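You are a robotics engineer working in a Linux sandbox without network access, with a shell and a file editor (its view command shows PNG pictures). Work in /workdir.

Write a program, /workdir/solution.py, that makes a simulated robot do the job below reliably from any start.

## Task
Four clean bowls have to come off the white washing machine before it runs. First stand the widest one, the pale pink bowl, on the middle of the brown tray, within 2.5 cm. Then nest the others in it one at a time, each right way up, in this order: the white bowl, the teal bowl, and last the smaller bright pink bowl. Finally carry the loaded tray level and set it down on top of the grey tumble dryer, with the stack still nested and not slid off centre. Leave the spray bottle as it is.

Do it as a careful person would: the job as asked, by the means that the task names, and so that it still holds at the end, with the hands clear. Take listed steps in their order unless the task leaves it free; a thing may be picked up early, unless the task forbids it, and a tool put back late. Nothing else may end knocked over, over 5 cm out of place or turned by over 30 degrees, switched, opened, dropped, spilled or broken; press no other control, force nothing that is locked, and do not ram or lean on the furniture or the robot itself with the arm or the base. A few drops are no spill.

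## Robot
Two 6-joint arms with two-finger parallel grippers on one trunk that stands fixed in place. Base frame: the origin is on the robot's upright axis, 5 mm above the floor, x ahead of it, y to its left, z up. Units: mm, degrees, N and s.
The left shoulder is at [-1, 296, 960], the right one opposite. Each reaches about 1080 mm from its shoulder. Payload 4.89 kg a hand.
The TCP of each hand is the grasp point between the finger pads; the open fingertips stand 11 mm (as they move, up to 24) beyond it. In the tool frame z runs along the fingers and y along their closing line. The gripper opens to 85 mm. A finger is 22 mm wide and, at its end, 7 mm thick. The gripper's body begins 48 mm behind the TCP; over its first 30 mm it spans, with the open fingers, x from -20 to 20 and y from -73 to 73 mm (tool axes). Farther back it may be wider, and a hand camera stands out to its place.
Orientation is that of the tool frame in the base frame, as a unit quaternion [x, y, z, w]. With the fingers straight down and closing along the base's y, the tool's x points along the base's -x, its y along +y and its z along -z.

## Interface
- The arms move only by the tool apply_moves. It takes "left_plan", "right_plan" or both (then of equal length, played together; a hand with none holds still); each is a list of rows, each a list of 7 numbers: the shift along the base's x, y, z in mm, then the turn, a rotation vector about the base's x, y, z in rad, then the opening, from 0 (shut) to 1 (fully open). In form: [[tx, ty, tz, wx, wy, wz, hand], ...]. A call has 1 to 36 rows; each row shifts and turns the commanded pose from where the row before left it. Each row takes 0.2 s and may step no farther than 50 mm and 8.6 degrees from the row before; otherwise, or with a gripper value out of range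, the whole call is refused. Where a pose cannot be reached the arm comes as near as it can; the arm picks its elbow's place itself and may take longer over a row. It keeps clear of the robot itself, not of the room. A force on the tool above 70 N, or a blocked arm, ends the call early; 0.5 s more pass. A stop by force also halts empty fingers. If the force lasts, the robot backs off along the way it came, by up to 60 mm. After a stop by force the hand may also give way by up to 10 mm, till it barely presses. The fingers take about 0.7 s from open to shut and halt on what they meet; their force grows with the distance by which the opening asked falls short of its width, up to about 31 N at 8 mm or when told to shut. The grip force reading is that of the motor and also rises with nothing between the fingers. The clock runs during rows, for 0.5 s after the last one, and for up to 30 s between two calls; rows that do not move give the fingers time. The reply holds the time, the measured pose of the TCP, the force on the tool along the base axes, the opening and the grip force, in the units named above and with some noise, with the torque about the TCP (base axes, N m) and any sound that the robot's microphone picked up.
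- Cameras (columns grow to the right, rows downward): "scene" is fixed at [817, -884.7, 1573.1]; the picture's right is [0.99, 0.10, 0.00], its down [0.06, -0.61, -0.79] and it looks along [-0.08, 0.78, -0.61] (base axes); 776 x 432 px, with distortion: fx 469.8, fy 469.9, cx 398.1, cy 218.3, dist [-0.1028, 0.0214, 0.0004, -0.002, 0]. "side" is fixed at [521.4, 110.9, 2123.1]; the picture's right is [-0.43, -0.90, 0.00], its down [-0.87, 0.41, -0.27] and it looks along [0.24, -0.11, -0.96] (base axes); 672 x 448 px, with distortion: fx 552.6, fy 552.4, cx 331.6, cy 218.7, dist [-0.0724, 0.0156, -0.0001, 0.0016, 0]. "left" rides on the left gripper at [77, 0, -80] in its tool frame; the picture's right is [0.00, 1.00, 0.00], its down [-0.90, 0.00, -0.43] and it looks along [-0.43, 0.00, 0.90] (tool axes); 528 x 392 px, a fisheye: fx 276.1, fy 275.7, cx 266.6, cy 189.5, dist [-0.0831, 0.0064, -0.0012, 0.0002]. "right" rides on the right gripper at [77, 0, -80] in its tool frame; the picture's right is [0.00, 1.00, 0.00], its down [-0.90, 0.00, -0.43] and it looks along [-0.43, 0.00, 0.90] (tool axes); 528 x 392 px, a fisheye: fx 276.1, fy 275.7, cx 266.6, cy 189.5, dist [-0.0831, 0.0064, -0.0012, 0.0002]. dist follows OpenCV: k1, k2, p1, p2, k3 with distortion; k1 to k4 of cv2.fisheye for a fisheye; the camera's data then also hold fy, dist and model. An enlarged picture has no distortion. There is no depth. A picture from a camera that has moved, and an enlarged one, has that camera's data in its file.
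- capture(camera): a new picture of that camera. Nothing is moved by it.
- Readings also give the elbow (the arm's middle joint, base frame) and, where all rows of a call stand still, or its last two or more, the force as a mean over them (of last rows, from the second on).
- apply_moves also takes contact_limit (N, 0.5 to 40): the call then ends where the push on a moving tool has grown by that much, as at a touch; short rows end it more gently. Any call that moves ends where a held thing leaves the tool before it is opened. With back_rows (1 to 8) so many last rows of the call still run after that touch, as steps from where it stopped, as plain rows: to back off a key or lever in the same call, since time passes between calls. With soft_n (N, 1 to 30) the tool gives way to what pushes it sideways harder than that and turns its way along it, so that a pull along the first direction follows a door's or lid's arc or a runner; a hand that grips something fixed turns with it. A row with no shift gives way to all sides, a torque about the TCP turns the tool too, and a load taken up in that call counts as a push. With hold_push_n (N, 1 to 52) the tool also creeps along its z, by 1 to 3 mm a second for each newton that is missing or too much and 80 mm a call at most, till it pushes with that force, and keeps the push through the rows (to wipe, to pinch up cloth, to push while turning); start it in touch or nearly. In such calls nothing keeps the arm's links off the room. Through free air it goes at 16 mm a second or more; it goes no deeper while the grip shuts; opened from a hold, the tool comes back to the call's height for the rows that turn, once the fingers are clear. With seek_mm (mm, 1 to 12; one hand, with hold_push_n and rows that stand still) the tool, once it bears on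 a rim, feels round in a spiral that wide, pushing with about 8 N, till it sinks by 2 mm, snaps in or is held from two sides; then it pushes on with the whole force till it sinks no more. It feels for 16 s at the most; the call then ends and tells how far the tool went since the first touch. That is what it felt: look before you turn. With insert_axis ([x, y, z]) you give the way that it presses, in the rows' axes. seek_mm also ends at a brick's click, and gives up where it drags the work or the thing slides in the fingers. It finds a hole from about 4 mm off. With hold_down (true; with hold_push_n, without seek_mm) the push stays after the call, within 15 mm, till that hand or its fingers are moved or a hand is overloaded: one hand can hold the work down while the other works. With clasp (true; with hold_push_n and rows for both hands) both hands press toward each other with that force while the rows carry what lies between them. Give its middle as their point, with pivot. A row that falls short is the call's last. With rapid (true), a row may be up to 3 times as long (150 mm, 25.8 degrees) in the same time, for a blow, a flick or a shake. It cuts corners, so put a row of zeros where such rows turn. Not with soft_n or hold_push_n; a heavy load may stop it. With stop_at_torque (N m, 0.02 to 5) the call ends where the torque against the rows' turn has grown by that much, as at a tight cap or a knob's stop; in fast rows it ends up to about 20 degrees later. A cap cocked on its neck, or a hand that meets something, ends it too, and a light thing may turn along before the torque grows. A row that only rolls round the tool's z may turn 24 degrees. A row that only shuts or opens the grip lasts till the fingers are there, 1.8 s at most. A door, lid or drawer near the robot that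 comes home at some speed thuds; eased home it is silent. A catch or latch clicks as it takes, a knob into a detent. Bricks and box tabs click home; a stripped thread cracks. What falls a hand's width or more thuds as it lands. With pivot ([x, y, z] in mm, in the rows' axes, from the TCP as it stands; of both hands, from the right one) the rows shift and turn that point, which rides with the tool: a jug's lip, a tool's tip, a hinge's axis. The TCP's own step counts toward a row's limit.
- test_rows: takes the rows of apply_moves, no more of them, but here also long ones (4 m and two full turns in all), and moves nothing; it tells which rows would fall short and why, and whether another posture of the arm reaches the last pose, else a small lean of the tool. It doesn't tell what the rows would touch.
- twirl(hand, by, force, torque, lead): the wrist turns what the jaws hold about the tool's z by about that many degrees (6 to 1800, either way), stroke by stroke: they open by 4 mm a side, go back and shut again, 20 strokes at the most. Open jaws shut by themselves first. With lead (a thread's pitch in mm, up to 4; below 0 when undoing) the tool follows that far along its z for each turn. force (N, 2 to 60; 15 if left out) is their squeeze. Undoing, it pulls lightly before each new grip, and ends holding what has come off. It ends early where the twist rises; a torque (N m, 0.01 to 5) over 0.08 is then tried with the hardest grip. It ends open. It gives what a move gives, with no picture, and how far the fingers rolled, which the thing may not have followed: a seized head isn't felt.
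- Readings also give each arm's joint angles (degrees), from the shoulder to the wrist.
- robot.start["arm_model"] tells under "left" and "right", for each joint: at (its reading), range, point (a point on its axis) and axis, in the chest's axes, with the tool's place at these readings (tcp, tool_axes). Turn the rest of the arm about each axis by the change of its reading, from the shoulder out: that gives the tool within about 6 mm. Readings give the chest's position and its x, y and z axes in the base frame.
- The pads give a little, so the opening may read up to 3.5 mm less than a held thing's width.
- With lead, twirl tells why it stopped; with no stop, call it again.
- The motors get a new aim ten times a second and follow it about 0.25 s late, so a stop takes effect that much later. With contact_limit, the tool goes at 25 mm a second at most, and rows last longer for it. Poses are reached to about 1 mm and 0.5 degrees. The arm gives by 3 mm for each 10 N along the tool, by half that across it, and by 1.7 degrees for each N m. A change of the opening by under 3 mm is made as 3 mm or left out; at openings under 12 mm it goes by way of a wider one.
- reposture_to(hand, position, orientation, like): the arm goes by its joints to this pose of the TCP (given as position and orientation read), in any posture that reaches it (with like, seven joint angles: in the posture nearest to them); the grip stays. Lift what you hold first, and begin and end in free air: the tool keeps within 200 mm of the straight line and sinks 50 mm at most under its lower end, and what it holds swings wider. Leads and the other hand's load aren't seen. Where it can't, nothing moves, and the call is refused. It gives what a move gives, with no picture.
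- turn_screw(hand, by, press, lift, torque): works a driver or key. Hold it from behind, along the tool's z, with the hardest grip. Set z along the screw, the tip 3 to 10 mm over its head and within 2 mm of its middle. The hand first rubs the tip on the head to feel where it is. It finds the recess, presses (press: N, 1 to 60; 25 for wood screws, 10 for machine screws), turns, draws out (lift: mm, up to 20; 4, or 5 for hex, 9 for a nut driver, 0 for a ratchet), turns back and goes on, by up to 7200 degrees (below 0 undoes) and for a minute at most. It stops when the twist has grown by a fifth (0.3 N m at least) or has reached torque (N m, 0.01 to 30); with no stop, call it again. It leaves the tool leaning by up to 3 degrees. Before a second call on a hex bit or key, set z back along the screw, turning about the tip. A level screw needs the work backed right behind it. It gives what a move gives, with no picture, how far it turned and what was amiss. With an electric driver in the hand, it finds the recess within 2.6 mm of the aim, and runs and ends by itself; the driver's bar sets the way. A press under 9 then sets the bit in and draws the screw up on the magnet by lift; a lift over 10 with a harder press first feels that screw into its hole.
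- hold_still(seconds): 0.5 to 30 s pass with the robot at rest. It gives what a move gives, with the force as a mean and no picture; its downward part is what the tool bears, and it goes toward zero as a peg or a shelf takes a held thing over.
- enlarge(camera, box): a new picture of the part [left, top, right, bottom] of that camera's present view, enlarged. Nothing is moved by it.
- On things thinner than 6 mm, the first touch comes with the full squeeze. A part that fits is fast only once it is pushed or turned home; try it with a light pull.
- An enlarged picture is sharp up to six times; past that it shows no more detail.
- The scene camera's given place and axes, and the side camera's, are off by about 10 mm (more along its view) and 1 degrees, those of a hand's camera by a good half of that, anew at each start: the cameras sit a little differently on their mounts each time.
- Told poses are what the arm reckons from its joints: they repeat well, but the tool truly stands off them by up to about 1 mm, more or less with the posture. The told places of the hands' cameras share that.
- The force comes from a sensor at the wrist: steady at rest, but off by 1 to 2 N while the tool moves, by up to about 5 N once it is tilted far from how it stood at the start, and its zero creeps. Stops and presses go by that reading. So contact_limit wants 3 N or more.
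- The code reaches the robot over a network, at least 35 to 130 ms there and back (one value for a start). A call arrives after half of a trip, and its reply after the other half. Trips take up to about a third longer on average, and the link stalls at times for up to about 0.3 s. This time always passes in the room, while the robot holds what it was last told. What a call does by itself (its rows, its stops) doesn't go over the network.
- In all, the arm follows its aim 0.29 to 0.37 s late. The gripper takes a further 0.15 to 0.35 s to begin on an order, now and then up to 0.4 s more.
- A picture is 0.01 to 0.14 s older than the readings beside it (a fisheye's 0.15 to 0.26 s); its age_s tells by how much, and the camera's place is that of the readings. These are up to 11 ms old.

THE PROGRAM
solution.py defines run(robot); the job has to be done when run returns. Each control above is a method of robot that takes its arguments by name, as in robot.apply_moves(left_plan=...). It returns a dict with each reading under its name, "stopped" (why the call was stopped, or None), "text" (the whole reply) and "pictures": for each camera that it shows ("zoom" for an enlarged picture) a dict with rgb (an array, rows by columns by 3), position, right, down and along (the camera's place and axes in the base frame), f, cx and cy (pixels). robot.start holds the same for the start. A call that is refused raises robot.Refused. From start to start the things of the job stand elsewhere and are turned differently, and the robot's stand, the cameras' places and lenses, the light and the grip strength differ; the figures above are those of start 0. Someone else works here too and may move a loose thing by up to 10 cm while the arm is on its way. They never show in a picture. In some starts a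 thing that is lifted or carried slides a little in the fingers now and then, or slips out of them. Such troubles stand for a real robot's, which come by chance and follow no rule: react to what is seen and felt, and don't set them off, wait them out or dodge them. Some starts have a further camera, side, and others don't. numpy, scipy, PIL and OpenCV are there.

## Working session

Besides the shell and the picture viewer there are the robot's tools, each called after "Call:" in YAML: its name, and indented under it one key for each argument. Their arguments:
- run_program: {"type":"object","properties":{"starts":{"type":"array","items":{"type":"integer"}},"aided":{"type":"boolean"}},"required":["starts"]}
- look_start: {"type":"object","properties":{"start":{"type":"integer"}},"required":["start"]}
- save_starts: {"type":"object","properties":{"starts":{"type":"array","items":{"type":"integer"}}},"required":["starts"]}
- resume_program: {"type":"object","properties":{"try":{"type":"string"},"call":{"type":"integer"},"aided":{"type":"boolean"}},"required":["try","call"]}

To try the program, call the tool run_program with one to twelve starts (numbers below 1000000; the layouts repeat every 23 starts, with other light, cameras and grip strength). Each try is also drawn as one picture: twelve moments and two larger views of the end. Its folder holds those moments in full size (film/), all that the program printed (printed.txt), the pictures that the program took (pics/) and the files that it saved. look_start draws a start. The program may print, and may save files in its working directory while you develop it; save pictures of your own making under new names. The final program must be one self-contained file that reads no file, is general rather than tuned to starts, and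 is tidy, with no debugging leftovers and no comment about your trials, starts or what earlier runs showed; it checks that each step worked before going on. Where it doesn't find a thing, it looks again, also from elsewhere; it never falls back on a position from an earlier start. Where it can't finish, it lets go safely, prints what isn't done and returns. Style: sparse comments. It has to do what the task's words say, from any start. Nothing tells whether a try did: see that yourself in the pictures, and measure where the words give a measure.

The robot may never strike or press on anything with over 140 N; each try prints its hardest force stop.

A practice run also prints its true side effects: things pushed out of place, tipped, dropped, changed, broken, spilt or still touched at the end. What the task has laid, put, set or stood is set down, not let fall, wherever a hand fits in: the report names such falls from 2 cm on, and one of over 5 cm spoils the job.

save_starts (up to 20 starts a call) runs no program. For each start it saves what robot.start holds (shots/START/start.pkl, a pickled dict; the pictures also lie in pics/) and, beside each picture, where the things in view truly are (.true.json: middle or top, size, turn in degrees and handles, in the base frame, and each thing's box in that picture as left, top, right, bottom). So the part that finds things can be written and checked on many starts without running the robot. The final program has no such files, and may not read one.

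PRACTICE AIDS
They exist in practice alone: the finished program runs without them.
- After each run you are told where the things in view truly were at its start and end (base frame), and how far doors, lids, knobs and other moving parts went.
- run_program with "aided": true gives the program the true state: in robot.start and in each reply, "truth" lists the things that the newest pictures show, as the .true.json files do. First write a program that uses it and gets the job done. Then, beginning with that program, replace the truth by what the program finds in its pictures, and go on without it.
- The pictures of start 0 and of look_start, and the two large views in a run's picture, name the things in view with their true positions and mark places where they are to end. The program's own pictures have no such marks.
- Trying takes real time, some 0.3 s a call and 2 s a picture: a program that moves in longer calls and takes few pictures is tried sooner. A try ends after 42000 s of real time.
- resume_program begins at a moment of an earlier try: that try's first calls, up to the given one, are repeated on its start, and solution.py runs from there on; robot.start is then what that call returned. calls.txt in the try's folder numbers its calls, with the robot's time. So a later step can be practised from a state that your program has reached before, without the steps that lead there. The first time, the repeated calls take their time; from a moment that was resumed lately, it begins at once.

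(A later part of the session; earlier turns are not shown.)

```bash
cd /workdir; mkdir -p tmp; cat > mont.py <<'E'
import sys,cv2,numpy as np
def mont(files,out,cols,w,labels=None):
    ims=[]
    for i,f in enumerate(files):
        im=cv2.imread(f) if isinstance(f,str) else f
        im=cv2.resize(im,(w,int(im.shape[0]*w/im.shape[1])),interpolation=cv2.INTER_AREA if w<im.shape[1] else cv2.INTER_CUBIC)
        cv2.putText(im,str(labels[i] if labels else (f[-28:] if isinstance(f,str) else i)),(3,14),0,0.45,(0,255,255),1)
        ims.append(im)
    h=max(i.shape[0] for i in ims)
    ims=[np.pad(i,((0,h-i.shape[0]),(0,0),(0,0))) for i in ims]
    while len(ims)%cols: ims.append(ims[0]*0)
    cv2.imwrite(out,np.vstack([np.hstack(ims[i:i+cols]) for i in range(0,len(ims),cols)]))
if __name__=='__main__':
    mont(sys.argv[4:],sys.argv[1],int(sys.argv[2]),int(sys.argv[3]))
E
python3 mont.py tmp/a.png 3 620 $(for s in 1 2 3 4 5 6 7 8 10 15 18 19; do echo shots/$s/pics/000_scene.png; done); python3 mont.py tmp/b.png 3 560 $(for s in 1 2 3 4 5 6 7 8 10 15 18 19; do echo shots/$s/pics/000_side.png; done)
```

```text
(no output)
```

View /workdir/tmp/a.png

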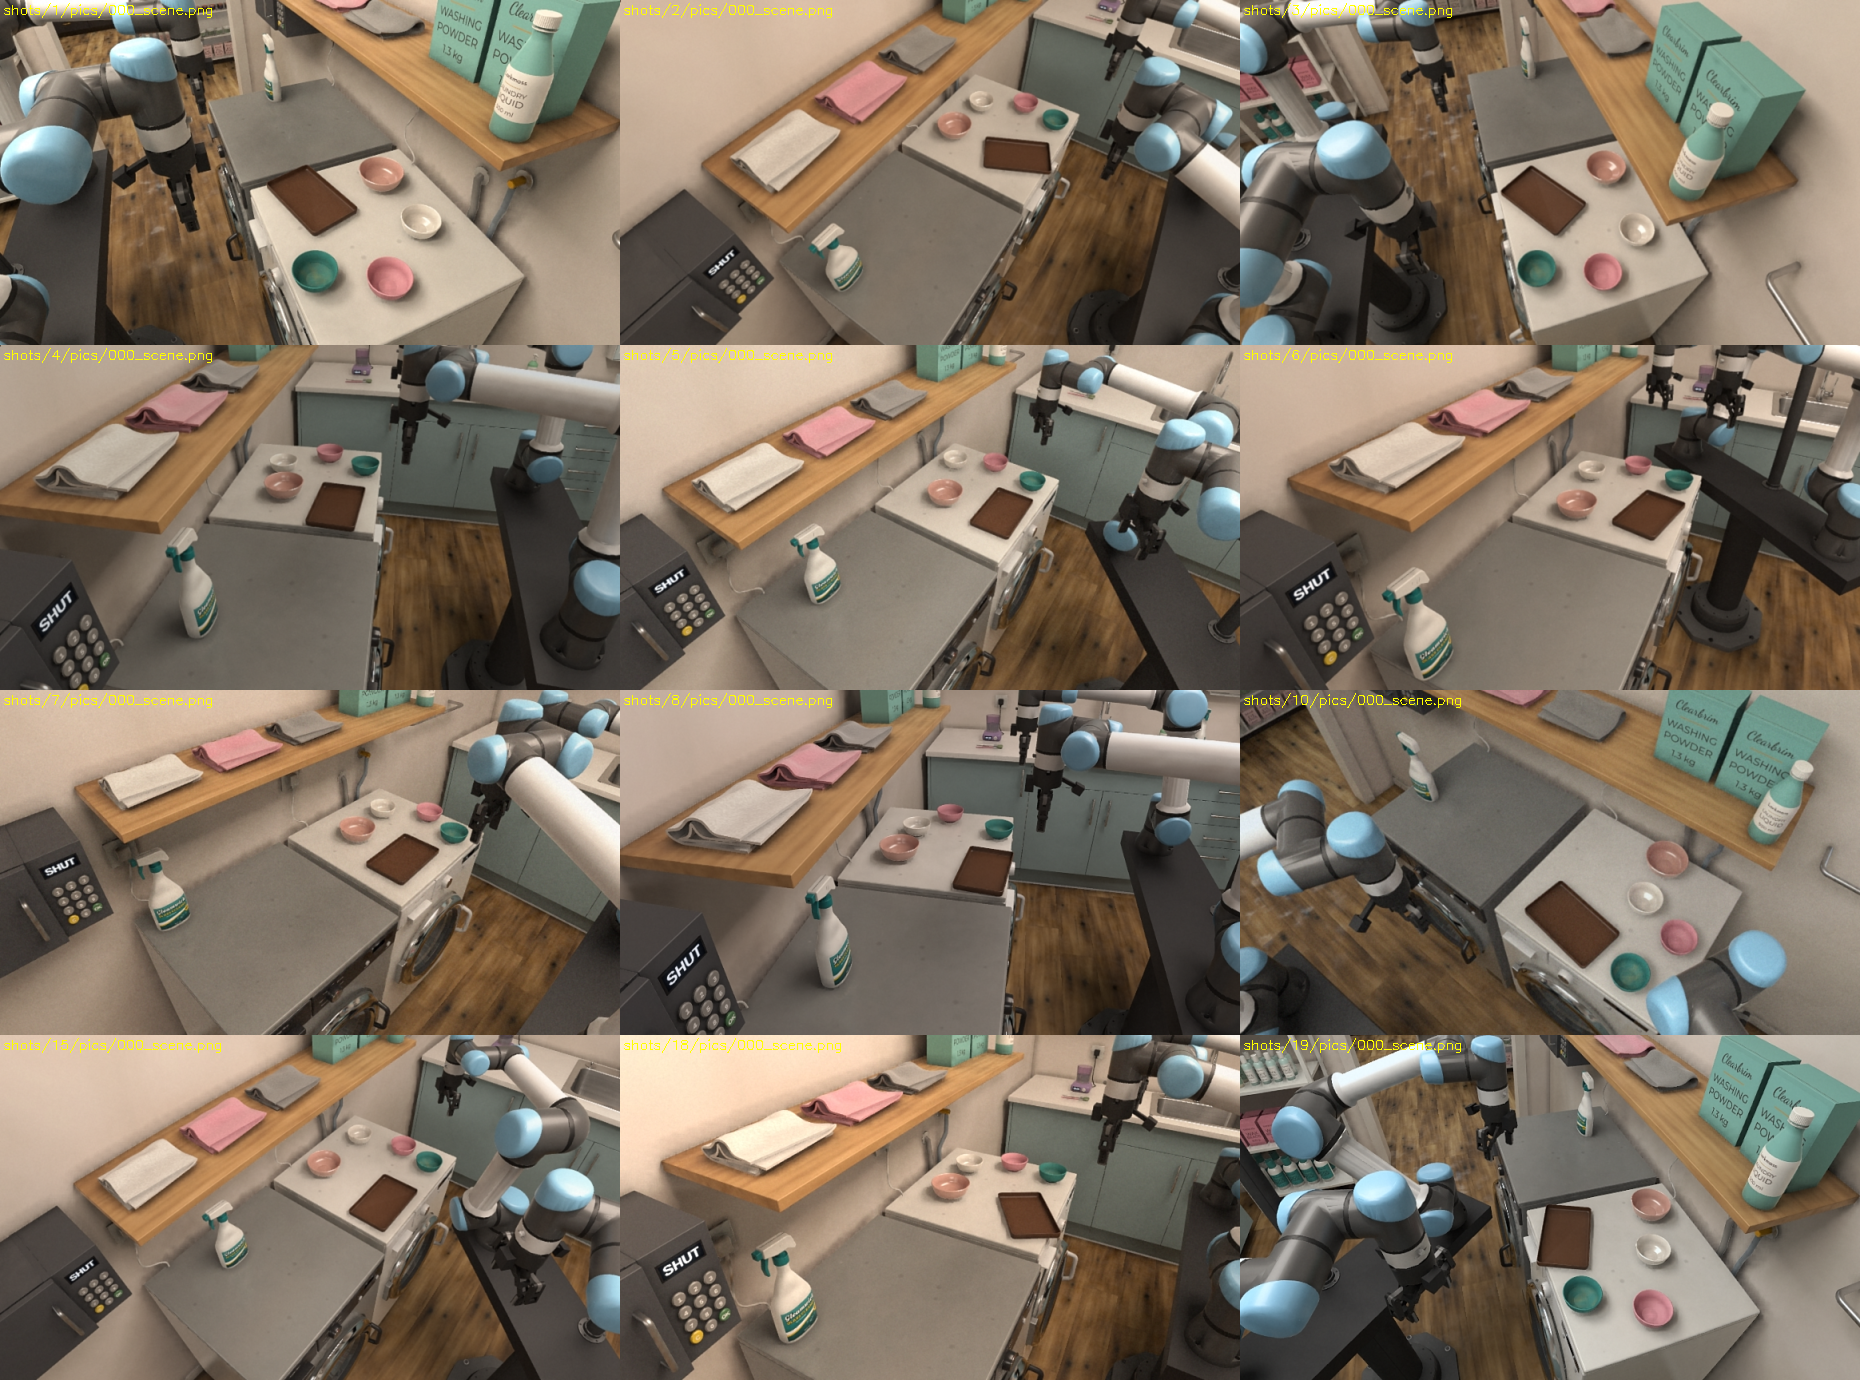

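View /workdir/tmp/b.png

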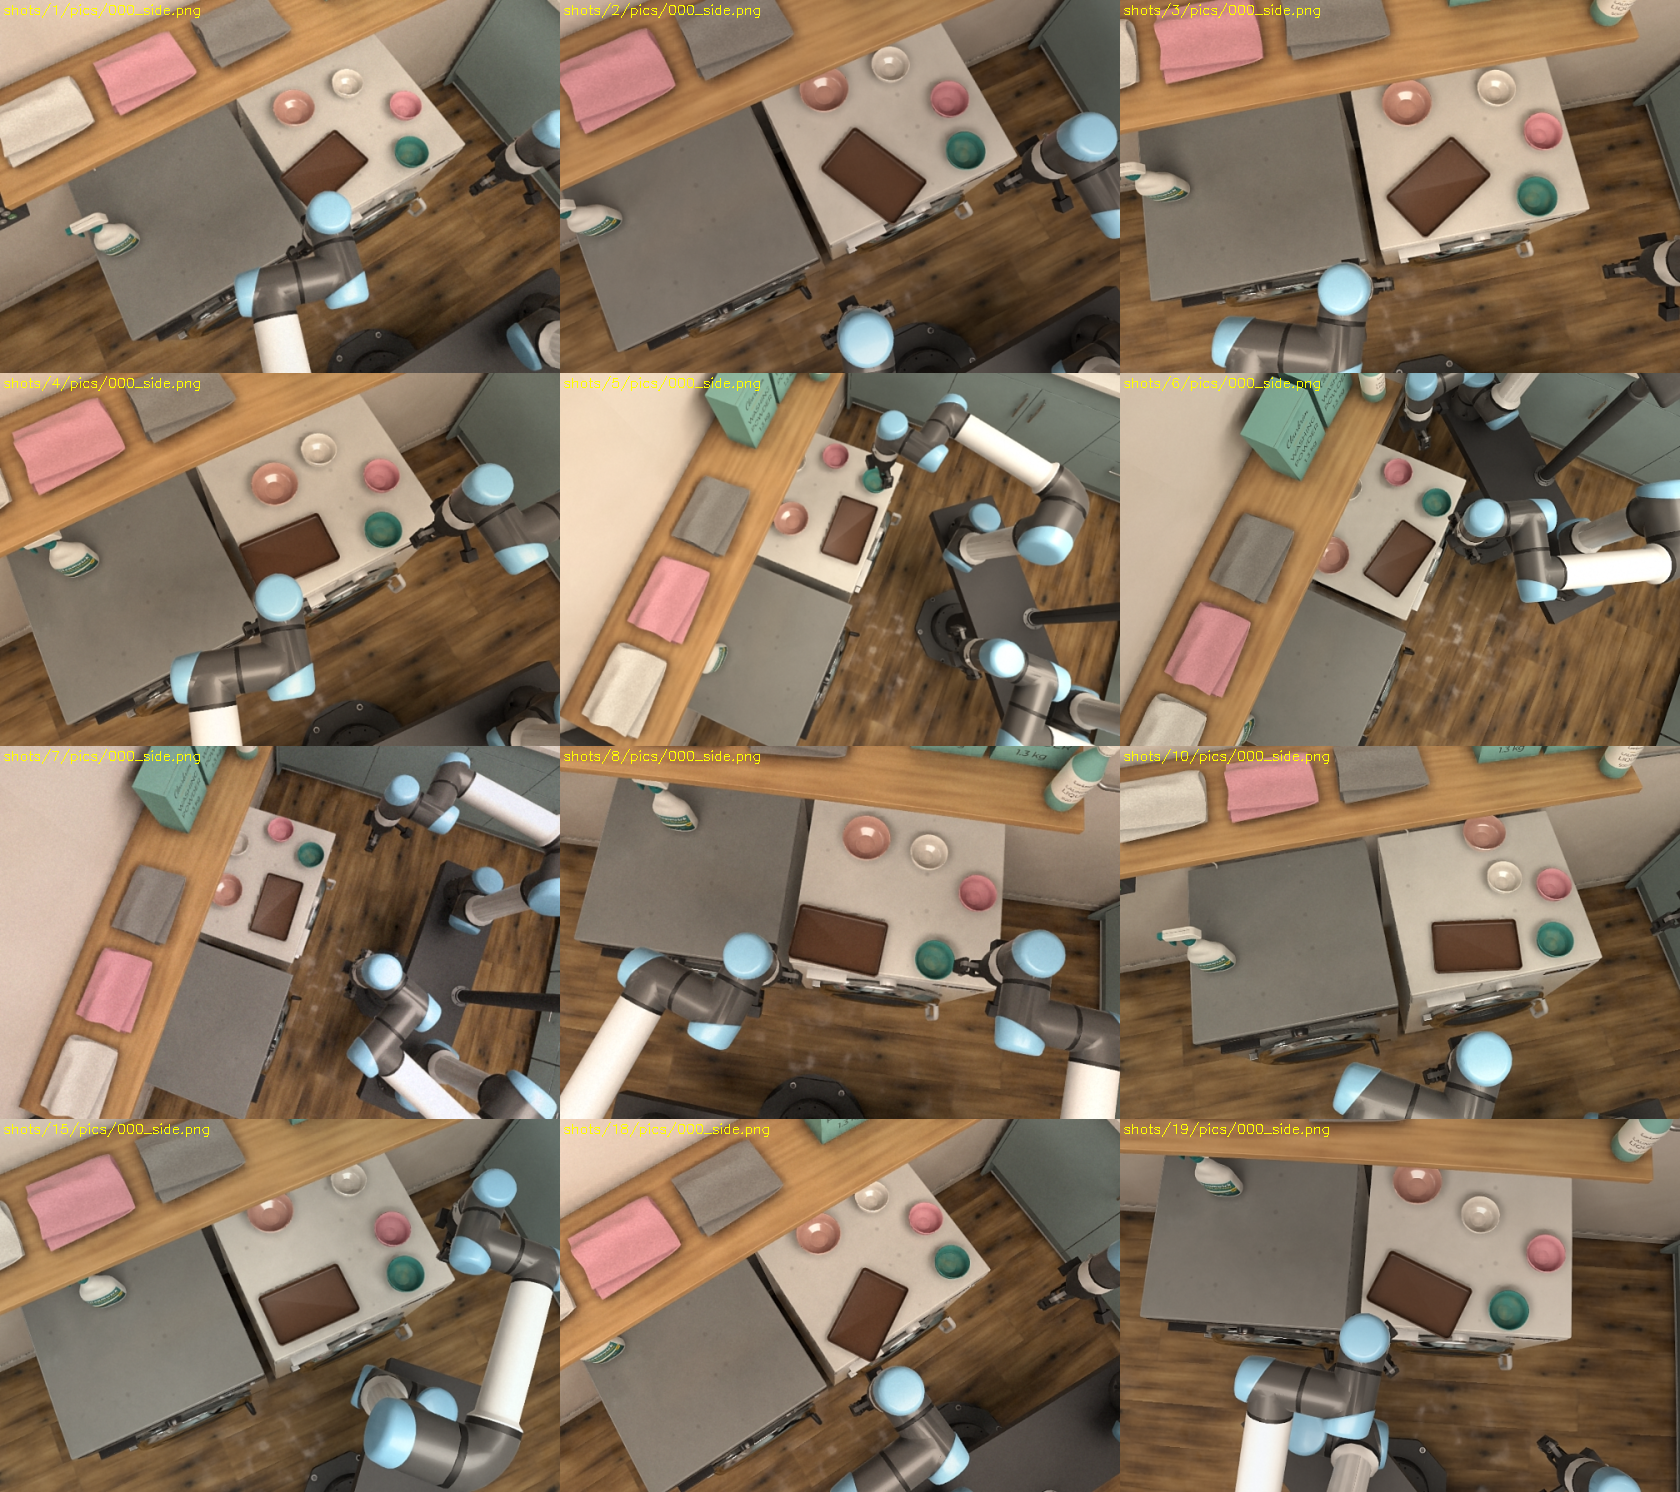

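```bash
cd /workdir; mkdir -p exp; cat > exp/lib0.py <<'E'
import numpy as np, cv2, pickle
from scipy.spatial.transform import Rotation as Rot
UP=np.array([0,0,1.])
def unit(v):
    v=np.asarray(v,float); return v/np.linalg.norm(v)
def heading(a): return np.array([np.cos(a),np.sin(a),0.])
def rim_axes(az,lean,sign):
    out=heading(az)
    z=-np.cos(lean)*UP-np.sin(lean)*out
    y=sign*(np.cos(lean)*out-np.sin(lean)*UP)
    return np.column_stack([np.cross(y,z),y,z])
class Rig:
    def __init__(s,robot):
        s.robot=robot; s.r=dict(robot.start); s.open={h:(1.0 if robot.start[h+'_grasp_force']<5 else 0) and robot.start[h+'_width']/85.3 for h in('left','right')}; s.n=0
        s.open={h:min(1.0,v) for h,v in s.open.items()}
        s.truth=robot.start.get('truth')
    def pose(s,h): return np.array(s.r[h+'_position'],float),Rot.from_quat(s.r[h+'_orientation']).as_matrix()
    def upd(s,r):
        s.r.update(r)
        if r.get('truth'): s.truth=r['truth']
        return r
    def rows(s,h,p,R,step=30,turn=7,n=1):
        p0,R0=s.pose(h)
        if R is None: R=R0
        d=np.asarray(p)-p0; w=Rot.from_matrix(R@R0.T).as_rotvec()
        n=int(max(n,np.ceil(np.linalg.norm(d)/step),np.ceil(np.degrees(np.linalg.norm(w))/turn)))
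        return [[*map(float,d/n),*map(float,w/n),float(s.open[h])]]*n
    def go(s,h,p,R=None,step=30,turn=7,opening=None,**kw):
        if opening is not None: s.open[h]=opening/85
        rows=s.rows(h,p,R,step,turn)
        for i in range(0,len(rows),36):
            r=s.upd(s.robot.apply_moves(**{h+'_plan':rows[i:i+36]},**kw))
            if r['stopped']: print('STOP',r['stopped']); break
        return r
    def grip(s,h,w,n=5):
        s.open[h]=w/85
        return s.upd(s.robot.apply_moves(**{h+'_plan':[[0,0,0,0,0,0,w/85]]*n}))
    def show(s,h,tag=''):
        r=s.r
        print(tag,'t',r['t'],'p',r[h+'_position'],'z',np.round(s.pose(h)[1][:,2],3),'F',r[h+'_wrist_force'],'T',r[h+'_wrist_torque'],'w',r[h+'_width'],'g',r[h+'_grasp_force'])
    def save(s,r,name):
        pickle.dump({k:v for k,v in r.items()},open(name+'.pkl','wb'))
    def cap(s,cam,name=None):
        r=s.upd(s.robot.capture(camera=cam))
        if name: s.save(r,name)
        return r
    def zoom(s,cam,box,name=None):
        r=s.upd(s.robot.enlarge(camera=cam,box=[int(b) for b in box]))
        if name: s.save(r,name)
        return r
    def things(s):
        t=s.truth
        return t['things'] if isinstance(t,dict) else t
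    def pt(s,tag=''):
        for t in s.things():
            if 'bowl' in t['name'] or 'tray' in t['name']: print('   ',tag,t['name'],t['centre'],t['yaw'],t['tilt'],t['foot_top_z'])
E
cat > exp/e1.py <<'E'
def run(robot):
    g=Rig(robot)
    print(robot.start['truth'])
    h='right'
    # side view of the teal bowl, camera under the fingers' plane
    R=rim_axes(np.pi,np.radians(70),1)
    g.go(h,[560,-330,1000],rim_axes(np.pi,np.radians(20),1)); print(g.r['text'])
    g.go(h,[560,-330,880],R); print(g.r['text'])
    r=g.cap(h,'side1'); print(r['text']); print(r.keys())
    r=g.zoom(h,[150,80,380,280],'side1z'); print(r['text']); print({k:(v if k!='rgb' else v.shape) for k,v in r['pictures']['zoom'].items()})
    g.go(h,[540,-330,960],R)
    g.go(h,[600,-100,920],rim_axes(np.pi,np.radians(60),1))
    g.cap(h,'side2')
    g.zoom(h,[150,80,380,280],'side2z')
    g.go(h,[780,-80,960],rim_axes(np.pi,np.radians(50),1))
    g.cap(h,'side3')
    g.zoom('scene',[330,190,600,400],'scz')
    g.zoom('scene',[370,195,530,300],'scz2')
E
cat exp/lib0.py exp/e1.py > solution.py
```

```text
(no output)
```

Call:
run_program:
  starts: [0]
  aided: true

```text
start 0: the program ran to its end; ended at 13 s after 12 calls; force stops 0; side effects: none; picture: runs/003_start0/film.png
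truly, at the start (base frame, mm): manicure bowl middle [947.0, -95.0, 873.0], turned -99.0 degrees; stone tray middle [784.0, -62.0, 856.0], turned -95.0 degrees; rinse bowl middle [1051.0, -322.0, 871.0], turned 88.0 degrees; mixing bowl middle [699.0, -349.0, 871.0], turned -155.0 degrees; mixing bowl middle [854.0, -406.0, 871.0], turned 175.0 degrees; tumble dryer top top [981.0, 406.0, 845.0], turned -95.0 degrees; laundry liquid bottle middle [981.0, -482.0, 1389.0], turned -95.0 degrees
truly, at the end (base frame, mm): manicure bowl middle [947.0, -95.0, 873.0], turned -99.0 degrees; stone tray middle [784.0, -62.0, 856.0], turned -95.0 degrees; rinse bowl middle [1051.0, -322.0, 871.0], turned 88.0 degrees; mixing bowl middle [699.0, -349.0, 871.0], turned -155.0 degrees; mixing bowl middle [854.0, -406.0, 871.0], turned 175.0 degrees; tumble dryer top top [981.0, 406.0, 845.0], turned -95.0 degrees; washing machine soap drawer middle [754.0, -30.0, 765.0], slid to 0.0 (shut 0.0, open 200.0); washing machine program dial middle [647.0, -201.0, 772.0], turned to -0.0 degrees (shut 0.0, open 315.0)
truly, parts that move: washing machine program dial turns from 0 (shut) to 315 (open) degrees: -0 at the start, -0 to -0 on the way, -0 at the end; washing machine soap drawer slides from 0 (shut) to 200 (open) mm: 0 at the start, 0 to 0 on the way, 0 at the end; washing machine power button slides from 0 (shut) to 2 (open) mm: -0 at the start, -0 to -0 on the way, -0 at the end; washing machine start button slides from 0 (shut) to 2 (open) mm: -0 at the start, -0 to -0 on the way, -0 at the end; tumble dryer start button slides from 0 (shut) to 2 (open) mm: -0 at the start, -0 to -0 on the way, -0 at the end; tumble dryer power button slides from 0 (shut) to 2 (open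) mm: -0 at the start, -0 to -0 on the way, -0 at the end
'yaw': 88.0, 'tilt': 0, 'foot_top_z': [845.0, 896.0]}, {'name': 'mixing bowl', 'centre': [699.0, -349.0, 871.0], 'size': [110.0, 107.0, 51.0], 'yaw': -155.0, 'tilt': 0, 'foot_top_z': [845.0, 896.0]}, {'name': 'mixing bowl', 'centre': [854.0, -406.0, 871.0], 'size': [110.0, 107.0, 51.0], 'yaw': 175.0, 'tilt': 0, 'foot_top_z': [845.0, 896.0]}, {'name': 'tumble dryer top', 'top': [981.0, 406.0, 845.0], 'size': [580.0, 550.0], 'yaw': -95.0}, {'name': 'laundry liquid bottle', 'centre': [981.0, -482.0, 1389.0], 'size': [65.0, 65.0, 188.0], 'yaw': -95.0, 'tilt': 0, 'foot_top_z': [1295.0, 1483.0]}]
t: 3.5
left_position: [469.1, 68.2, 1141.8]
left_orientation: [0.0, 1.0, 0.0, 0.0]
left_wrist_force: [0.2, -0.4, 0.2]
left_wrist_torque: [0.06, 0.02, 0.0]
left_width: 85.3
left_grasp_force: 0.0
left_joint angles: [26.3, 4.2, 0.0, 85.8, 90.0, 90.0, 26.3]
left_elbow: [84.9, 399.9, 1384.0]
right_position: [560.1, -329.3, 998.7]
right_orientation: [-0.696, 0.697, -0.123, 0.122]
right_wrist_force: [-0.3, 1.8, 1.3]
right_wrist_torque: [-0.24, 0.02, -0.06]
right_width: 85.3
right_grasp_force: 0.0
right_joint angles: [-6.0, -4.1, 0.0, 123.3, 139.2, 88.0, -95.6]
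right_elbow: [30.9, -410.1, 1383.8]
right joints allow a turn about the tool's z of: [270.0, -80.0]
chest position: [-0.1, 0.1, 960.1]
chest axes: [[1.0, 0.0, 0.0], [0.0, 1.0, 0.0], [0.0, 0.0, 1.0]]
t: 5.8
left_position: [469.0, 68.4, 1142.0]
left_orientation: [0.0, 1.0, 0.0, 0.0]
left_wrist_force: [0.0, -0.3, 0.2]
left_wrist_torque: [0.05, 0.01, -0.01]
left_width: 85.3
left_grasp_force: 0.0
left_joint angles: [26.3, 4.1, 0.0, 85.9, 90.0, 90.0, 26.3]
left_elbow: [84.2, 400.0, 1384.1]
right_position: [559.7, -330.4, 881.4]
right_orientation: [-0.579, 0.58, -0.405, 0.405]
right_wrist_force: [2.3, 4.5, 2.1]
right_wrist_torque: [-0.26, 0.41, -0.51]
right_width: 85.3
right_grasp_force: 0.0
right_joint angles: [-9.7, 46.6, 0.0, 146.7, 262.9, 81.0, -93.3]
right_elbow: [365.0, -465.0, 1252.1]
right joints allow a turn about the tool's z of: [260.0, -80.0]
chest position: [-0.2, 0.2, 960.1]
chest axes: [[1.0, 0.0, 0.0001], [0.0, 1.0, -0.0001], [-0.0001, 0.0001, 1.0]]
taken
dict_keys(['stopped', 'text', 'taken', 'truth', 'pictures'])
1.96 times; it has an f, cx and cy of its own
{'position': array([ 484.3, -407.9,  907.9]), 'right': array([-0.3427,  0.0013, -0.9395]), 'down': array([-0.4042,  0.9025,  0.1487]), 'along': array([ 0.8481,  0.4306, -0.3086]), 'f': 541.9, 'cx': 268.3, 'cy': 288.4, 'age_s': 0.241, 'rgb': (528, 528, 3)}
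```

```bash
cd /workdir; ls runs/003_start0 runs/003_start0/pics; cat runs/003_start0/calls.txt | cut -c1-200; python3 mont.py tmp/a.png 3 600 $(ls runs/003_start0/pics/*.png | grep -v 000_)
```

```text
runs/003_start0:
calls.txt
film
film.png
pics
printed.txt
scz.pkl
scz2.pkl
side1.pkl
side1z.pkl
side2.pkl
side2z.pkl
side3.pkl
solution.py

runs/003_start0/pics:
000_left.json
000_left.png
000_right.json
000_right.png
000_scene.json
000_scene.png
000_side.json
000_side.png
004_right.json
004_right.png
005_zoom.json
005_zoom.png
008_right.json
008_right.png
009_zoom.json
009_zoom.png
012_right.json
012_right.png
013_zoom.json
013_zoom.png
014_zoom.json
014_zoom.png
1 3.5 s apply_moves
2 5.8 s apply_moves
3 6.1 s capture
4 6.3 s enlarge
5 7.6 s apply_moves
6 10.1 s apply_moves
7 10.3 s capture
8 10.4 s enlarge
9 12.5 s apply_moves
10 12.7 s capture
11 12.8 s enlarge
12 13.0 s enlarge
```

View /workdir/tmp/a.png

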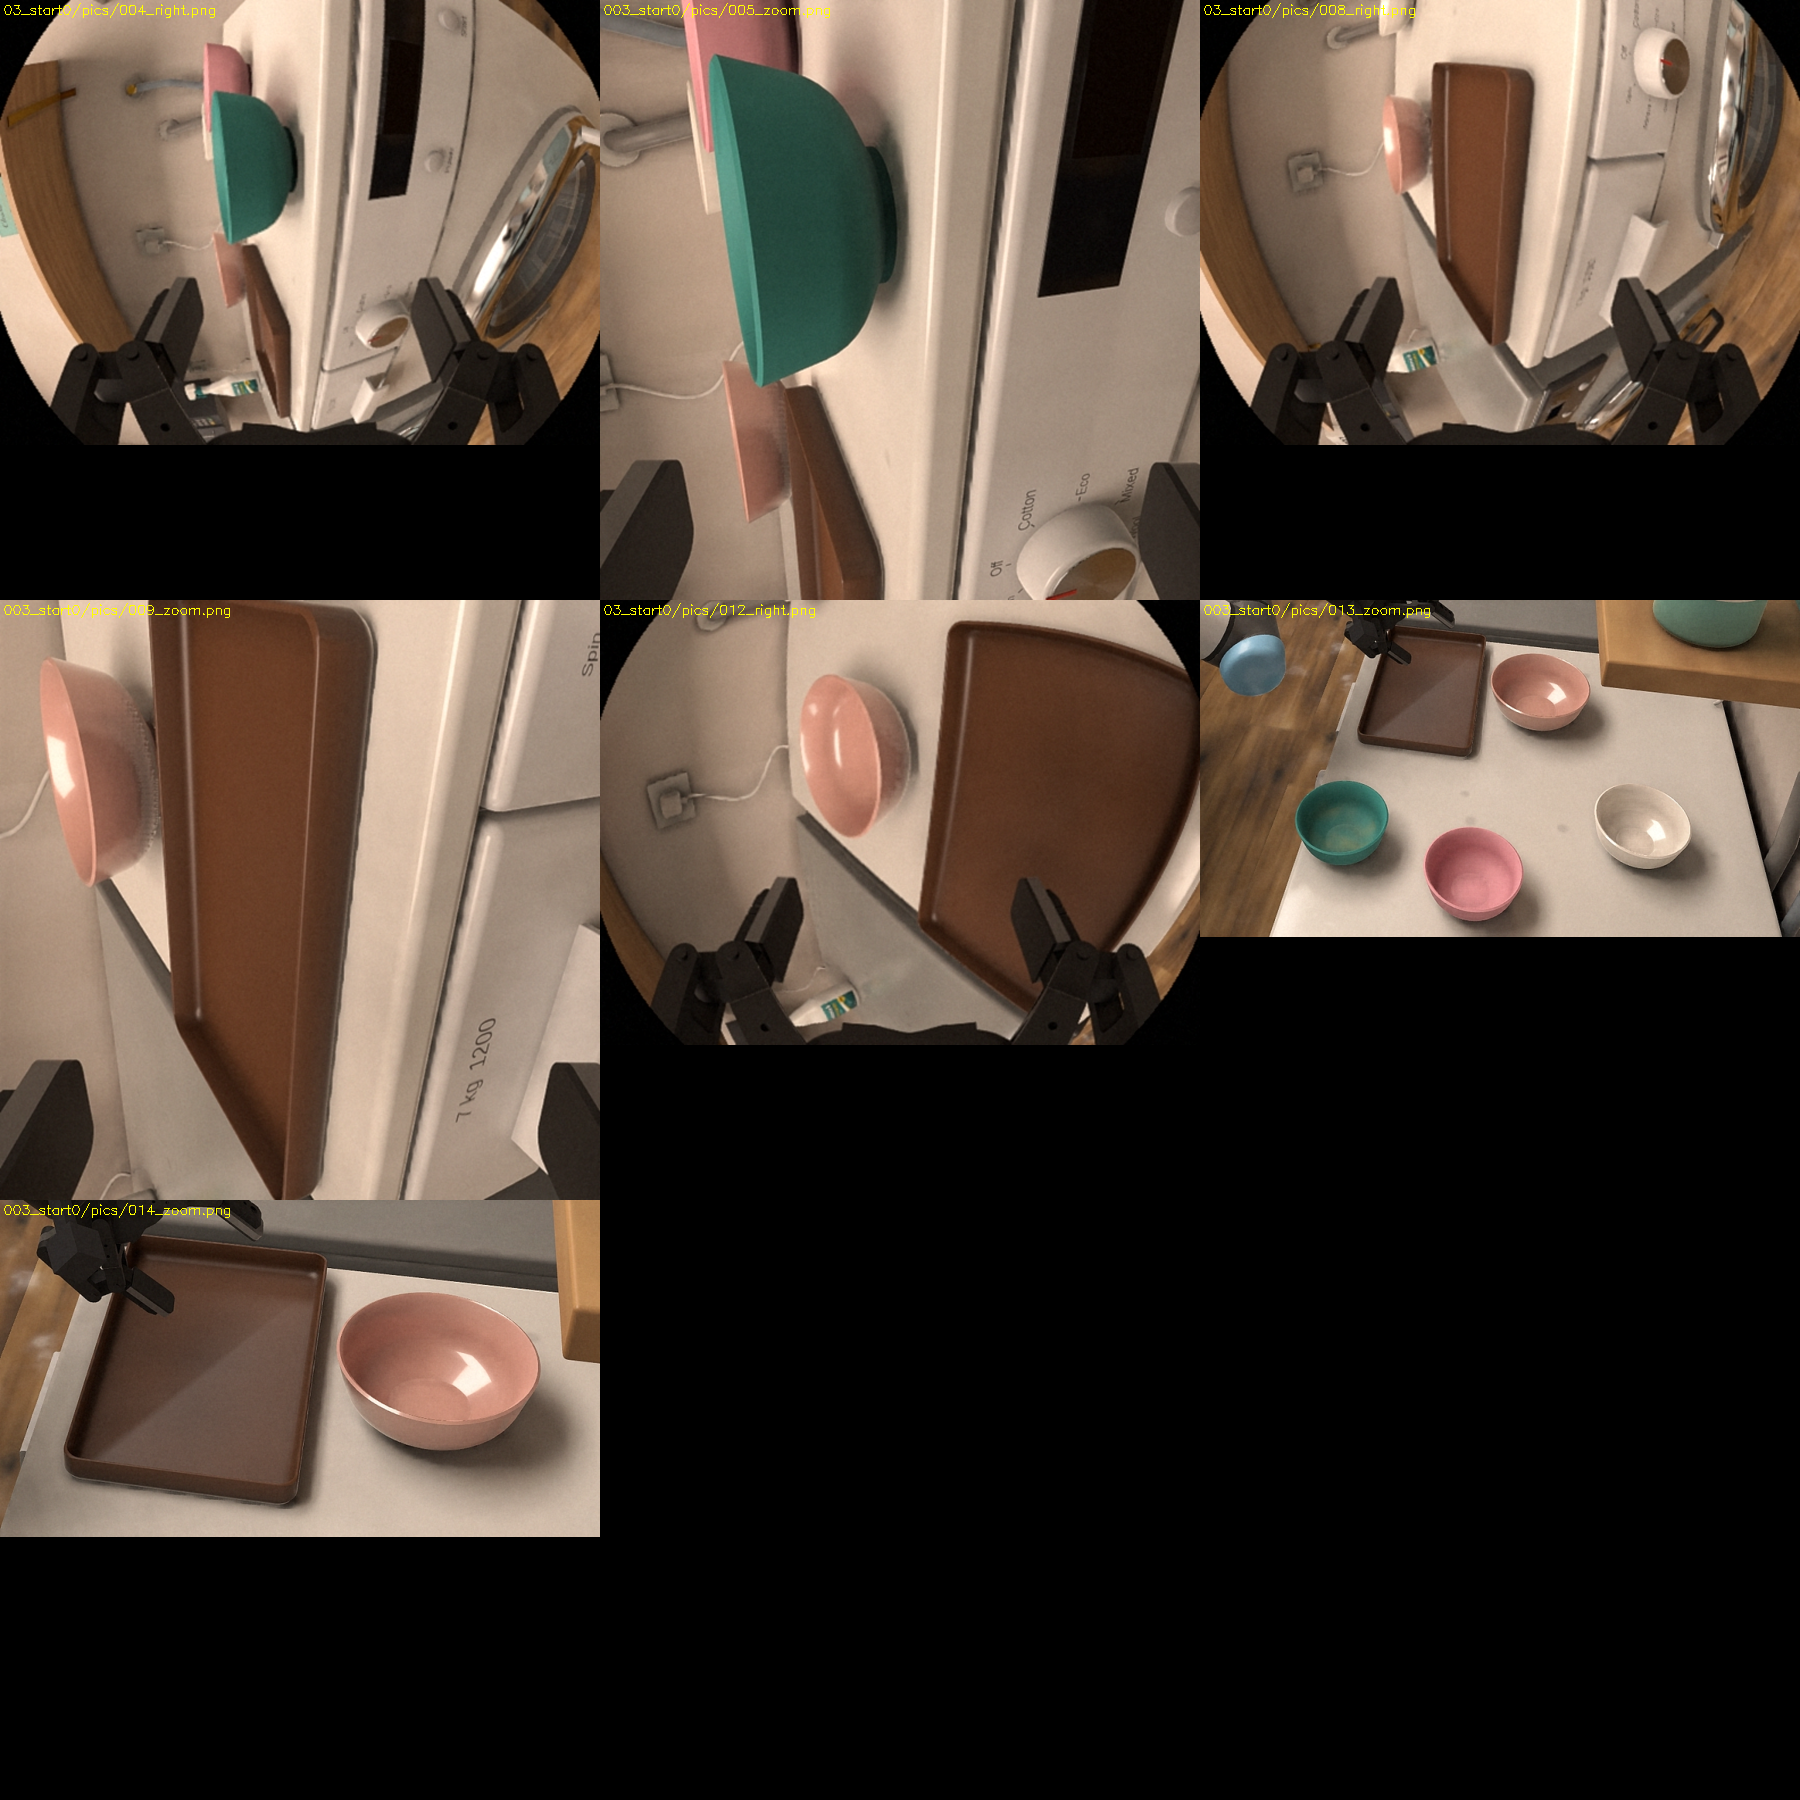

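```bash
cd /workdir; cat > exp/e2.py <<'E'
def run(robot):
    g=Rig(robot)
    h='right'
    th=g.things()
    bowls=[t for t in th if 'bowl' in t['name']]
    tray=[t for t in th if 'tray' in t['name']][0]
    top=845
    for k,b in enumerate(bowls):
        c=np.array(b['centre']); H=b['size'][2]; rad=(b['size'][0]+b['size'][1])/4-2
        az=np.arctan2(-420-c[1],60-c[0])
        lean=np.radians(20 if k==0 else 18)
        R=rim_axes(az,lean,1)
        rim=np.array([c[0],c[1],top+H])+rad*heading(az)
        depth=[20,15,13,13][k]
        p=rim+R[:,2]*(depth-24)
        p0,_=g.pose(h)
        g.go(h,[min(p[0]-20,740),p[1],1010],R,opening=30)
        g.go(h,p-R[:,2]*45,R); g.show(h,'pre')
        g.go(h,p,R,step=10); g.upd(robot.hold_still(seconds=1)); g.show(h,'at')
        g.grip(h,0); g.show(h,'grip')
        g.go(h,p+[0,0,25],R,step=8); g.upd(robot.hold_still(seconds=1)); g.show(h,'lift')
        g.cap(h,'held%d'%k); g.pt('held')
        off=p-np.array([c[0],c[1],top])
        tc=np.array([*tray['centre'][:2],top])
        zc=[35,75,85,100][k]
        if k==1: g.go(h,p+[-150,80,25],R,step=20)
        g.go(h,[*g.pose(h)[0][:2],p[2]+zc],R,step=20)
        g.go(h,tc+off+[0,0,zc],R,step=20); g.show(h,'above')
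        r=g.go(h,tc+off+[0,0,0],R,step=3,contact_limit=3); g.show(h,'down'); print('foot above top',g.pose(h)[0][2]-p[2])
        g.cap(h,'down%d'%k); g.pt('down')
        g.grip(h,13); g.show(h,'open')
        g.go(h,g.pose(h)[0]-R[:,2]*50,R,step=10)
        g.cap(h,'after%d'%k); g.pt('after')
    g.zoom('scene',[370,160,490,290])
    az=np.radians(175)
    R=rim_axes(az,0,1)
    g.go(h,[650,-60,1000],R)
E
cat exp/lib0.py exp/e2.py > solution.py
```

```text
(no output)
```

Call:
run_program:
  starts: [0]
  aided: true

```text
start 0: the program ran to its end; ended at 115 s after 63 calls; force stops 0; side effects: none; picture: runs/004_start0/film.png
truly, at the start (base frame, mm): manicure bowl middle [947.0, -95.0, 873.0], turned -99.0 degrees; stone tray middle [784.0, -62.0, 856.0], turned -95.0 degrees; rinse bowl middle [1051.0, -322.0, 871.0], turned 88.0 degrees; mixing bowl middle [699.0, -349.0, 871.0], turned -155.0 degrees; mixing bowl middle [854.0, -406.0, 871.0], turned 175.0 degrees; tumble dryer top top [981.0, 406.0, 845.0], turned -95.0 degrees; laundry liquid bottle middle [981.0, -482.0, 1389.0], turned -95.0 degrees
truly, at the end (base frame, mm): manicure bowl middle [776.0, -61.0, 877.0], turned -92.0 degrees; stone tray middle [786.0, -62.0, 856.0], turned -95.0 degrees; rinse bowl middle [1118.0, -295.0, 871.0], turned 87.0 degrees; mixing bowl middle [783.0, -62.0, 882.0], turned -157.0 degrees; mixing bowl middle [783.0, -62.0, 899.0], turned 174.0 degrees; tumble dryer top top [981.0, 406.0, 845.0], turned -95.0 degrees; washing machine soap drawer middle [754.0, -30.0, 765.0], slid to 0.0 (shut 0.0, open 200.0); washing machine program dial middle [647.0, -201.0, 772.0], turned to -0.0 degrees (shut 0.0, open 315.0);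 washing machine power button middle [641.0, -357.0, 756.0], slid to -0.0 (shut 0.0, open 2.0)
truly, parts that move: washing machine soap drawer slides from 0 (shut) to 200 (open) mm: 0 at the start, 0 to 0 on the way, 0 at the end; washing machine program dial turns from 0 (shut) to 315 (open) degrees: -0 at the start, -0 to -0 on the way, -0 at the end; washing machine power button slides from 0 (shut) to 2 (open) mm: -0 at the start, -0 to -0 on the way, -0 at the end; washing machine start button slides from 0 (shut) to 2 (open) mm: -0 at the start, -0 to -0 on the way, -0 at the end
5.0 0 [845.0, 896.0]
open t 82.9 p [729.1, -68.6, 919.9] z [ 0.302  0.032 -0.953] F [-0.8, 0.9, 0.2] T [-0.12, -0.11, -0.02] w 12.8 g 0.0
    after manicure bowl [775.0, -61.0, 877.0] -92.0 0 [849.0, 906.0]
    after stone tray [785.0, -62.0, 856.0] -95.0 0 [845.0, 867.0]
    after rinse bowl [1118.0, -295.0, 871.0] 87.0 0 [845.0, 896.0]
    after mixing bowl [783.0, -63.0, 883.0] -156.0 2 [855.0, 910.0]
    after mixing bowl [854.0, -406.0, 871.0] 175.0 0 [845.0, 896.0]
pre t 89.2 p [784.8, -406.8, 948.9] z [ 0.306  0.001 -0.952] F [-0.8, 1.3, 0.8] T [-0.18, -0.08, -0.03] w 29.9 g 0.0
at t 92.6 p [797.7, -407.2, 905.8] z [ 0.313  0.003 -0.95 ] F [-0.3, 1.3, 0.7] T [-0.18, -0.02, -0.02] w 29.9 g 0.0
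grip t 94.9 p [797.8, -407.3, 905.6] z [ 0.311  0.012 -0.95 ] F [-0.3, 1.6, 1.1] T [-0.22, 0.03, -0.02] w 6.1 g 29.4
lift t 98.1 p [797.7, -407.2, 931.5] z [ 0.312  0.004 -0.95 ] F [-0.7, 0.6, -0.6] T [-0.08, -0.08, 0.0] w 6.1 g 29.7
    held manicure bowl [775.0, -61.0, 877.0] -92.0 0 [849.0, 906.0]
    held stone tray [785.0, -62.0, 856.0] -95.0 0 [845.0, 867.0]
    held rinse bowl [1118.0, -295.0, 871.0] 87.0 0 [845.0, 896.0]
    held mixing bowl [783.0, -63.0, 883.0] -156.0 2 [855.0, 910.0]
    held mixing bowl [854.0, -407.0, 898.0] 174.0 1 [871.0, 925.0]
above t 104.1 p [727.9, -62.9, 1007.4] z [ 0.31   0.005 -0.951] F [-0.8, 1.1, -0.3] T [-0.15, -0.09, -0.03] w 5.5 g 29.1
STOP stopped in row 26 (right hand): the force on the tool changed by as much as was asked; the commanded pose now lies on the row's line, as far along as the tool got
down t 110.0 p [728.1, -63.1, 933.1] z [ 0.309  0.009 -0.951] F [-0.7, 1.1, 0.5] T [-0.14, -0.01, 0.0] w 5.5 g 29.5
foot above top 26.638378320753304
    down manicure bowl [776.0, -61.0, 877.0] -92.0 0 [849.0, 906.0]
    down stone tray [786.0, -62.0, 856.0] -95.0 0 [845.0, 867.0]
    down rinse bowl [1118.0, -295.0, 871.0] 87.0 0 [845.0, 896.0]
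    down mixing bowl [783.0, -62.0, 882.0] -157.0 1 [856.0, 909.0]
    down mixing bowl [784.0, -63.0, 900.0] 174.0 2 [872.0, 927.0]
open t 112.1 p [728.1, -63.1, 933.2] z [ 0.309  0.009 -0.951] F [-0.7, 0.9, 0.8] T [-0.13, -0.06, 0.0] w 12.8 g 0.0
    after manicure bowl [776.0, -61.0, 877.0] -92.0 0 [849.0, 906.0]
    after stone tray [786.0, -62.0, 856.0] -95.0 0 [845.0, 867.0]
    after rinse bowl [1118.0, -295.0, 871.0] 87.0 0 [845.0, 896.0]
    after mixing bowl [783.0, -62.0, 882.0] -157.0 0 [856.0, 907.0]
    after mixing bowl [783.0, -62.0, 899.0] 174.0 2 [872.0, 927.0]
```

```bash
cd /workdir; d=$(ls -d runs/* | tail -1); cat $d/printed.txt | awk '!seen[substr($0,11)]++' | sed 's/\.0\b//g' | cut -c1-170
```

```text
pre t 5.6 p [868.6, -124.3, 947.1] z [ 0.319  0.116 -0.941] F [-0.6, 1.2, 0.8] T [-0.16, -0.04, -0.03] w 30.4 g 0.1
at t 9 p [882.3, -118.9, 905.2] z [ 0.323  0.118 -0.939] F [-0.7, 0.8, 0.8] T [-0.12, -0.06, -0.01] w 30.4 g 0.1
grip t 11.1 p [882.6, -119.2, 903.9] z [ 0.319  0.116 -0.941] F [-0.5, 0.5, 0.8] T [-0.18, 0.06, -0.04] w 4.3 g 28.9
lift t 14.2 p [883, -117.7, 930.4] z [ 0.324  0.124 -0.938] F [0, 0.9, -1.9] T [-0.16, 0.13, -0.02] w 4.3 g 28.4
    held manicure bowl [946, -91, 901] -96 1 [871, 930]
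    held stone tray [784, -62, 856] -95 0 [845, 867]
    held rinse bowl [1051, -322, 871] 88 0 [845, 896]
    held mixing bowl [699, -349, 871] -155 0 [845, 896]
    held mixing bowl [854, -406, 871] 175 0 [845, 896]
above t 17.8 p [720.4, -85.5, 939.3] z [ 0.325  0.115 -0.939] F [0.2, 0.8, -1.9] T [-0.15, 0.16, 0.01] w 4.3 g 27.9
STOP stopped in row 12 (right hand): the force on the tool changed by as much as was asked; the commanded pose now lies on the row's line, as far along as the tool got
down t 21.1 p [720.1, -85.8, 907.6] z [ 0.318  0.122 -0.94 ] F [-0.5, 0.6, -1] T [-0.13, 0.08, 0.01] w 4.3 g 27.8
foot above top 2.8412295168564015
    down manicure bowl [783, -59, 878] -96 1 [848, 908]
    down stone tray [785, -62, 856] -95 0 [845, 867]
open t 23.4 p [720.1, -85.8, 907.7] z [ 0.318  0.122 -0.94 ] F [-0.1, 0.8, 0.2] T [-0.11, -0.01, -0.01] w 12.8 g 0.1
    after manicure bowl [784, -59, 877] -96 0 [849, 906]
    after stone tray [785, -62, 856] -95 0 [845, 867]
    after rinse bowl [1051, -322, 871] 88 0 [845, 896]
    after mixing bowl [699, -349, 871] -155 0 [845, 896]
    after mixing bowl [854, -406, 871] 175 0 [845, 896]
pre t 30.5 p [982.9, -328.8, 947] z [ 0.305  0.028 -0.952] F [-0.7, 1.2, 0.2] T [-0.17, -0.09, -0.03] w 29.9 g 0.1
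at t 33.9 p [996.7, -327.6, 904.9] z [ 0.308  0.028 -0.951] F [-0.2, 1.3, 0.5] T [-0.18, 0, -0.02] w 29.9 g 0
grip t 36.2 p [996.6, -327.5, 904.9] z [ 0.309  0.026 -0.951] F [-0.3, 1.4, 0.4] T [-0.19, -0.03, -0.03] w 0 g 25
lift t 39.4 p [996.6, -327.4, 929.5] z [ 0.308  0.028 -0.951] F [-0.2, 0.7, 0.4] T [-0.1, -0.02, -0.01] w 0 g 24.9
    held manicure bowl [784, -59, 877] -96 0 [849, 906]
    held rinse bowl [1118, -295, 871] 87 0 [845, 896]
above t 46.2 p [729.7, -67.2, 979.3] z [ 0.308  0.024 -0.951] F [-0.3, 1, 0.2] T [-0.14, -0.03, -0.02] w 0 g 25.2
down t 52 p [729.7, -67, 904.5] z [ 0.308  0.024 -0.951] F [0.3, 1.4, 1.6] T [-0.16, -0.04, -0.01] w 0 g 24.6
foot above top -0.05950864665635436
    down manicure bowl [781, -57, 879] -93 3 [847, 911]
open t 54.2 p [729.8, -67.1, 904.5] z [ 0.308  0.024 -0.951] F [-0.4, 1.4, 0.9] T [-0.18, -0.02, -0.02] w 12.8 g 0
    after manicure bowl [771, -60, 877] -93 0 [849, 906]
    after rinse bowl [1118, -295, 871] 87 0 [845, 896]
pre t 60.3 p [629.7, -357.2, 949.2] z [ 0.306  0.034 -0.951] F [-0.8, 0.9, 1] T [-0.14, -0.07, -0.01] w 29.9 g 0.1
at t 63.7 p [643.8, -355.4, 907.2] z [ 0.303  0.034 -0.952] F [-0.4, 1.2, 0.5] T [-0.17, -0.03, -0.02] w 29.9 g 0.1
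grip t 66 p [643.7, -355.5, 907] z [ 0.311  0.034 -0.95 ] F [-0.3, 1.3, 0.4] T [-0.19, 0, -0.01] w 5.5 g 29.1
lift t 69.2 p [643.4, -355.3, 931.3] z [ 0.303  0.034 -0.952] F [-0.5, 0.9, -0.4] T [-0.12, -0.03, -0.01] w 5.5 g 28.9
    held manicure bowl [771, -60, 877] -93 0 [849, 906]
    held mixing bowl [699, -350, 895] -156 1 [869, 921]
above t 74.6 p [729.6, -68.5, 991.8] z [ 0.31   0.032 -0.95 ] F [-0.5, 0.5, -0.5] T [-0.06, -0.06, -0.01] w 5.5 g 28.4
STOP stopped in row 27 (right hand): the force on the tool changed by as much as was asked; the commanded pose now lies on the row's line, as far along as the tool got
down t 80.6 p [729.1, -68.6, 920.1] z [ 0.302  0.032 -0.953] F [-0.6, 1.1, -0.1] T [-0.15, -0.04, -0.02] w 5.5 g 29.3
foot above top 13.638378320753304
    down manicure bowl [776, -61, 877] -92 0 [849, 906]
    down mixing bowl [785, -63, 886] -156 3 [857, 915]
open t 82.9 p [729.1, -68.6, 919.9] z [ 0.302  0.032 -0.953] F [-0.8, 0.9, 0.2] T [-0.12, -0.11, -0.02] w 12.8 g 0
    after manicure bowl [775, -61, 877] -92 0 [849, 906]
    after mixing bowl [783, -63, 883] -156 2 [855, 910]
pre t 89.2 p [784.8, -406.8, 948.9] z [ 0.306  0.001 -0.952] F [-0.8, 1.3, 0.8] T [-0.18, -0.08, -0.03] w 29.9 g 0
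at t 92.6 p [797.7, -407.2, 905.8] z [ 0.313  0.003 -0.95 ] F [-0.3, 1.3, 0.7] T [-0.18, -0.02, -0.02] w 29.9 g 0
grip t 94.9 p [797.8, -407.3, 905.6] z [ 0.311  0.012 -0.95 ] F [-0.3, 1.6, 1.1] T [-0.22, 0.03, -0.02] w 6.1 g 29.4
lift t 98.1 p [797.7, -407.2, 931.5] z [ 0.312  0.004 -0.95 ] F [-0.7, 0.6, -0.6] T [-0.08, -0.08, 0] w 6.1 g 29.7
    held manicure bowl [775, -61, 877] -92 0 [849, 906]
    held mixing bowl [783, -63, 883] -156 2 [855, 910]
    held mixing bowl [854, -407, 898] 174 1 [871, 925]
above t 104.1 p [727.9, -62.9, 1007.4] z [ 0.31   0.005 -0.951] F [-0.8, 1.1, -0.3] T [-0.15, -0.09, -0.03] w 5.5 g 29.1
STOP stopped in row 26 (right hand): the force on the tool changed by as much as was asked; the commanded pose now lies on the row's line, as far along as the tool got
down t 110 p [728.1, -63.1, 933.1] z [ 0.309  0.009 -0.951] F [-0.7, 1.1, 0.5] T [-0.14, -0.01, 0] w 5.5 g 29.5
foot above top 26.638378320753304
    down stone tray [786, -62, 856] -95 0 [845, 867]
    down mixing bowl [783, -62, 882] -157 1 [856, 909]
    down mixing bowl [784, -63, 900] 174 2 [872, 927]
open t 112.1 p [728.1, -63.1, 933.2] z [ 0.309  0.009 -0.951] F [-0.7, 0.9, 0.8] T [-0.13, -0.06, 0] w 12.8 g 0
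    after manicure bowl [776, -61, 877] -92 0 [849, 906]
    after stone tray [786, -62, 856] -95 0 [845, 867]
    after mixing bowl [783, -62, 882] -157 0 [856, 907]
    after mixing bowl [783, -62, 899] 174 2 [872, 927]
```

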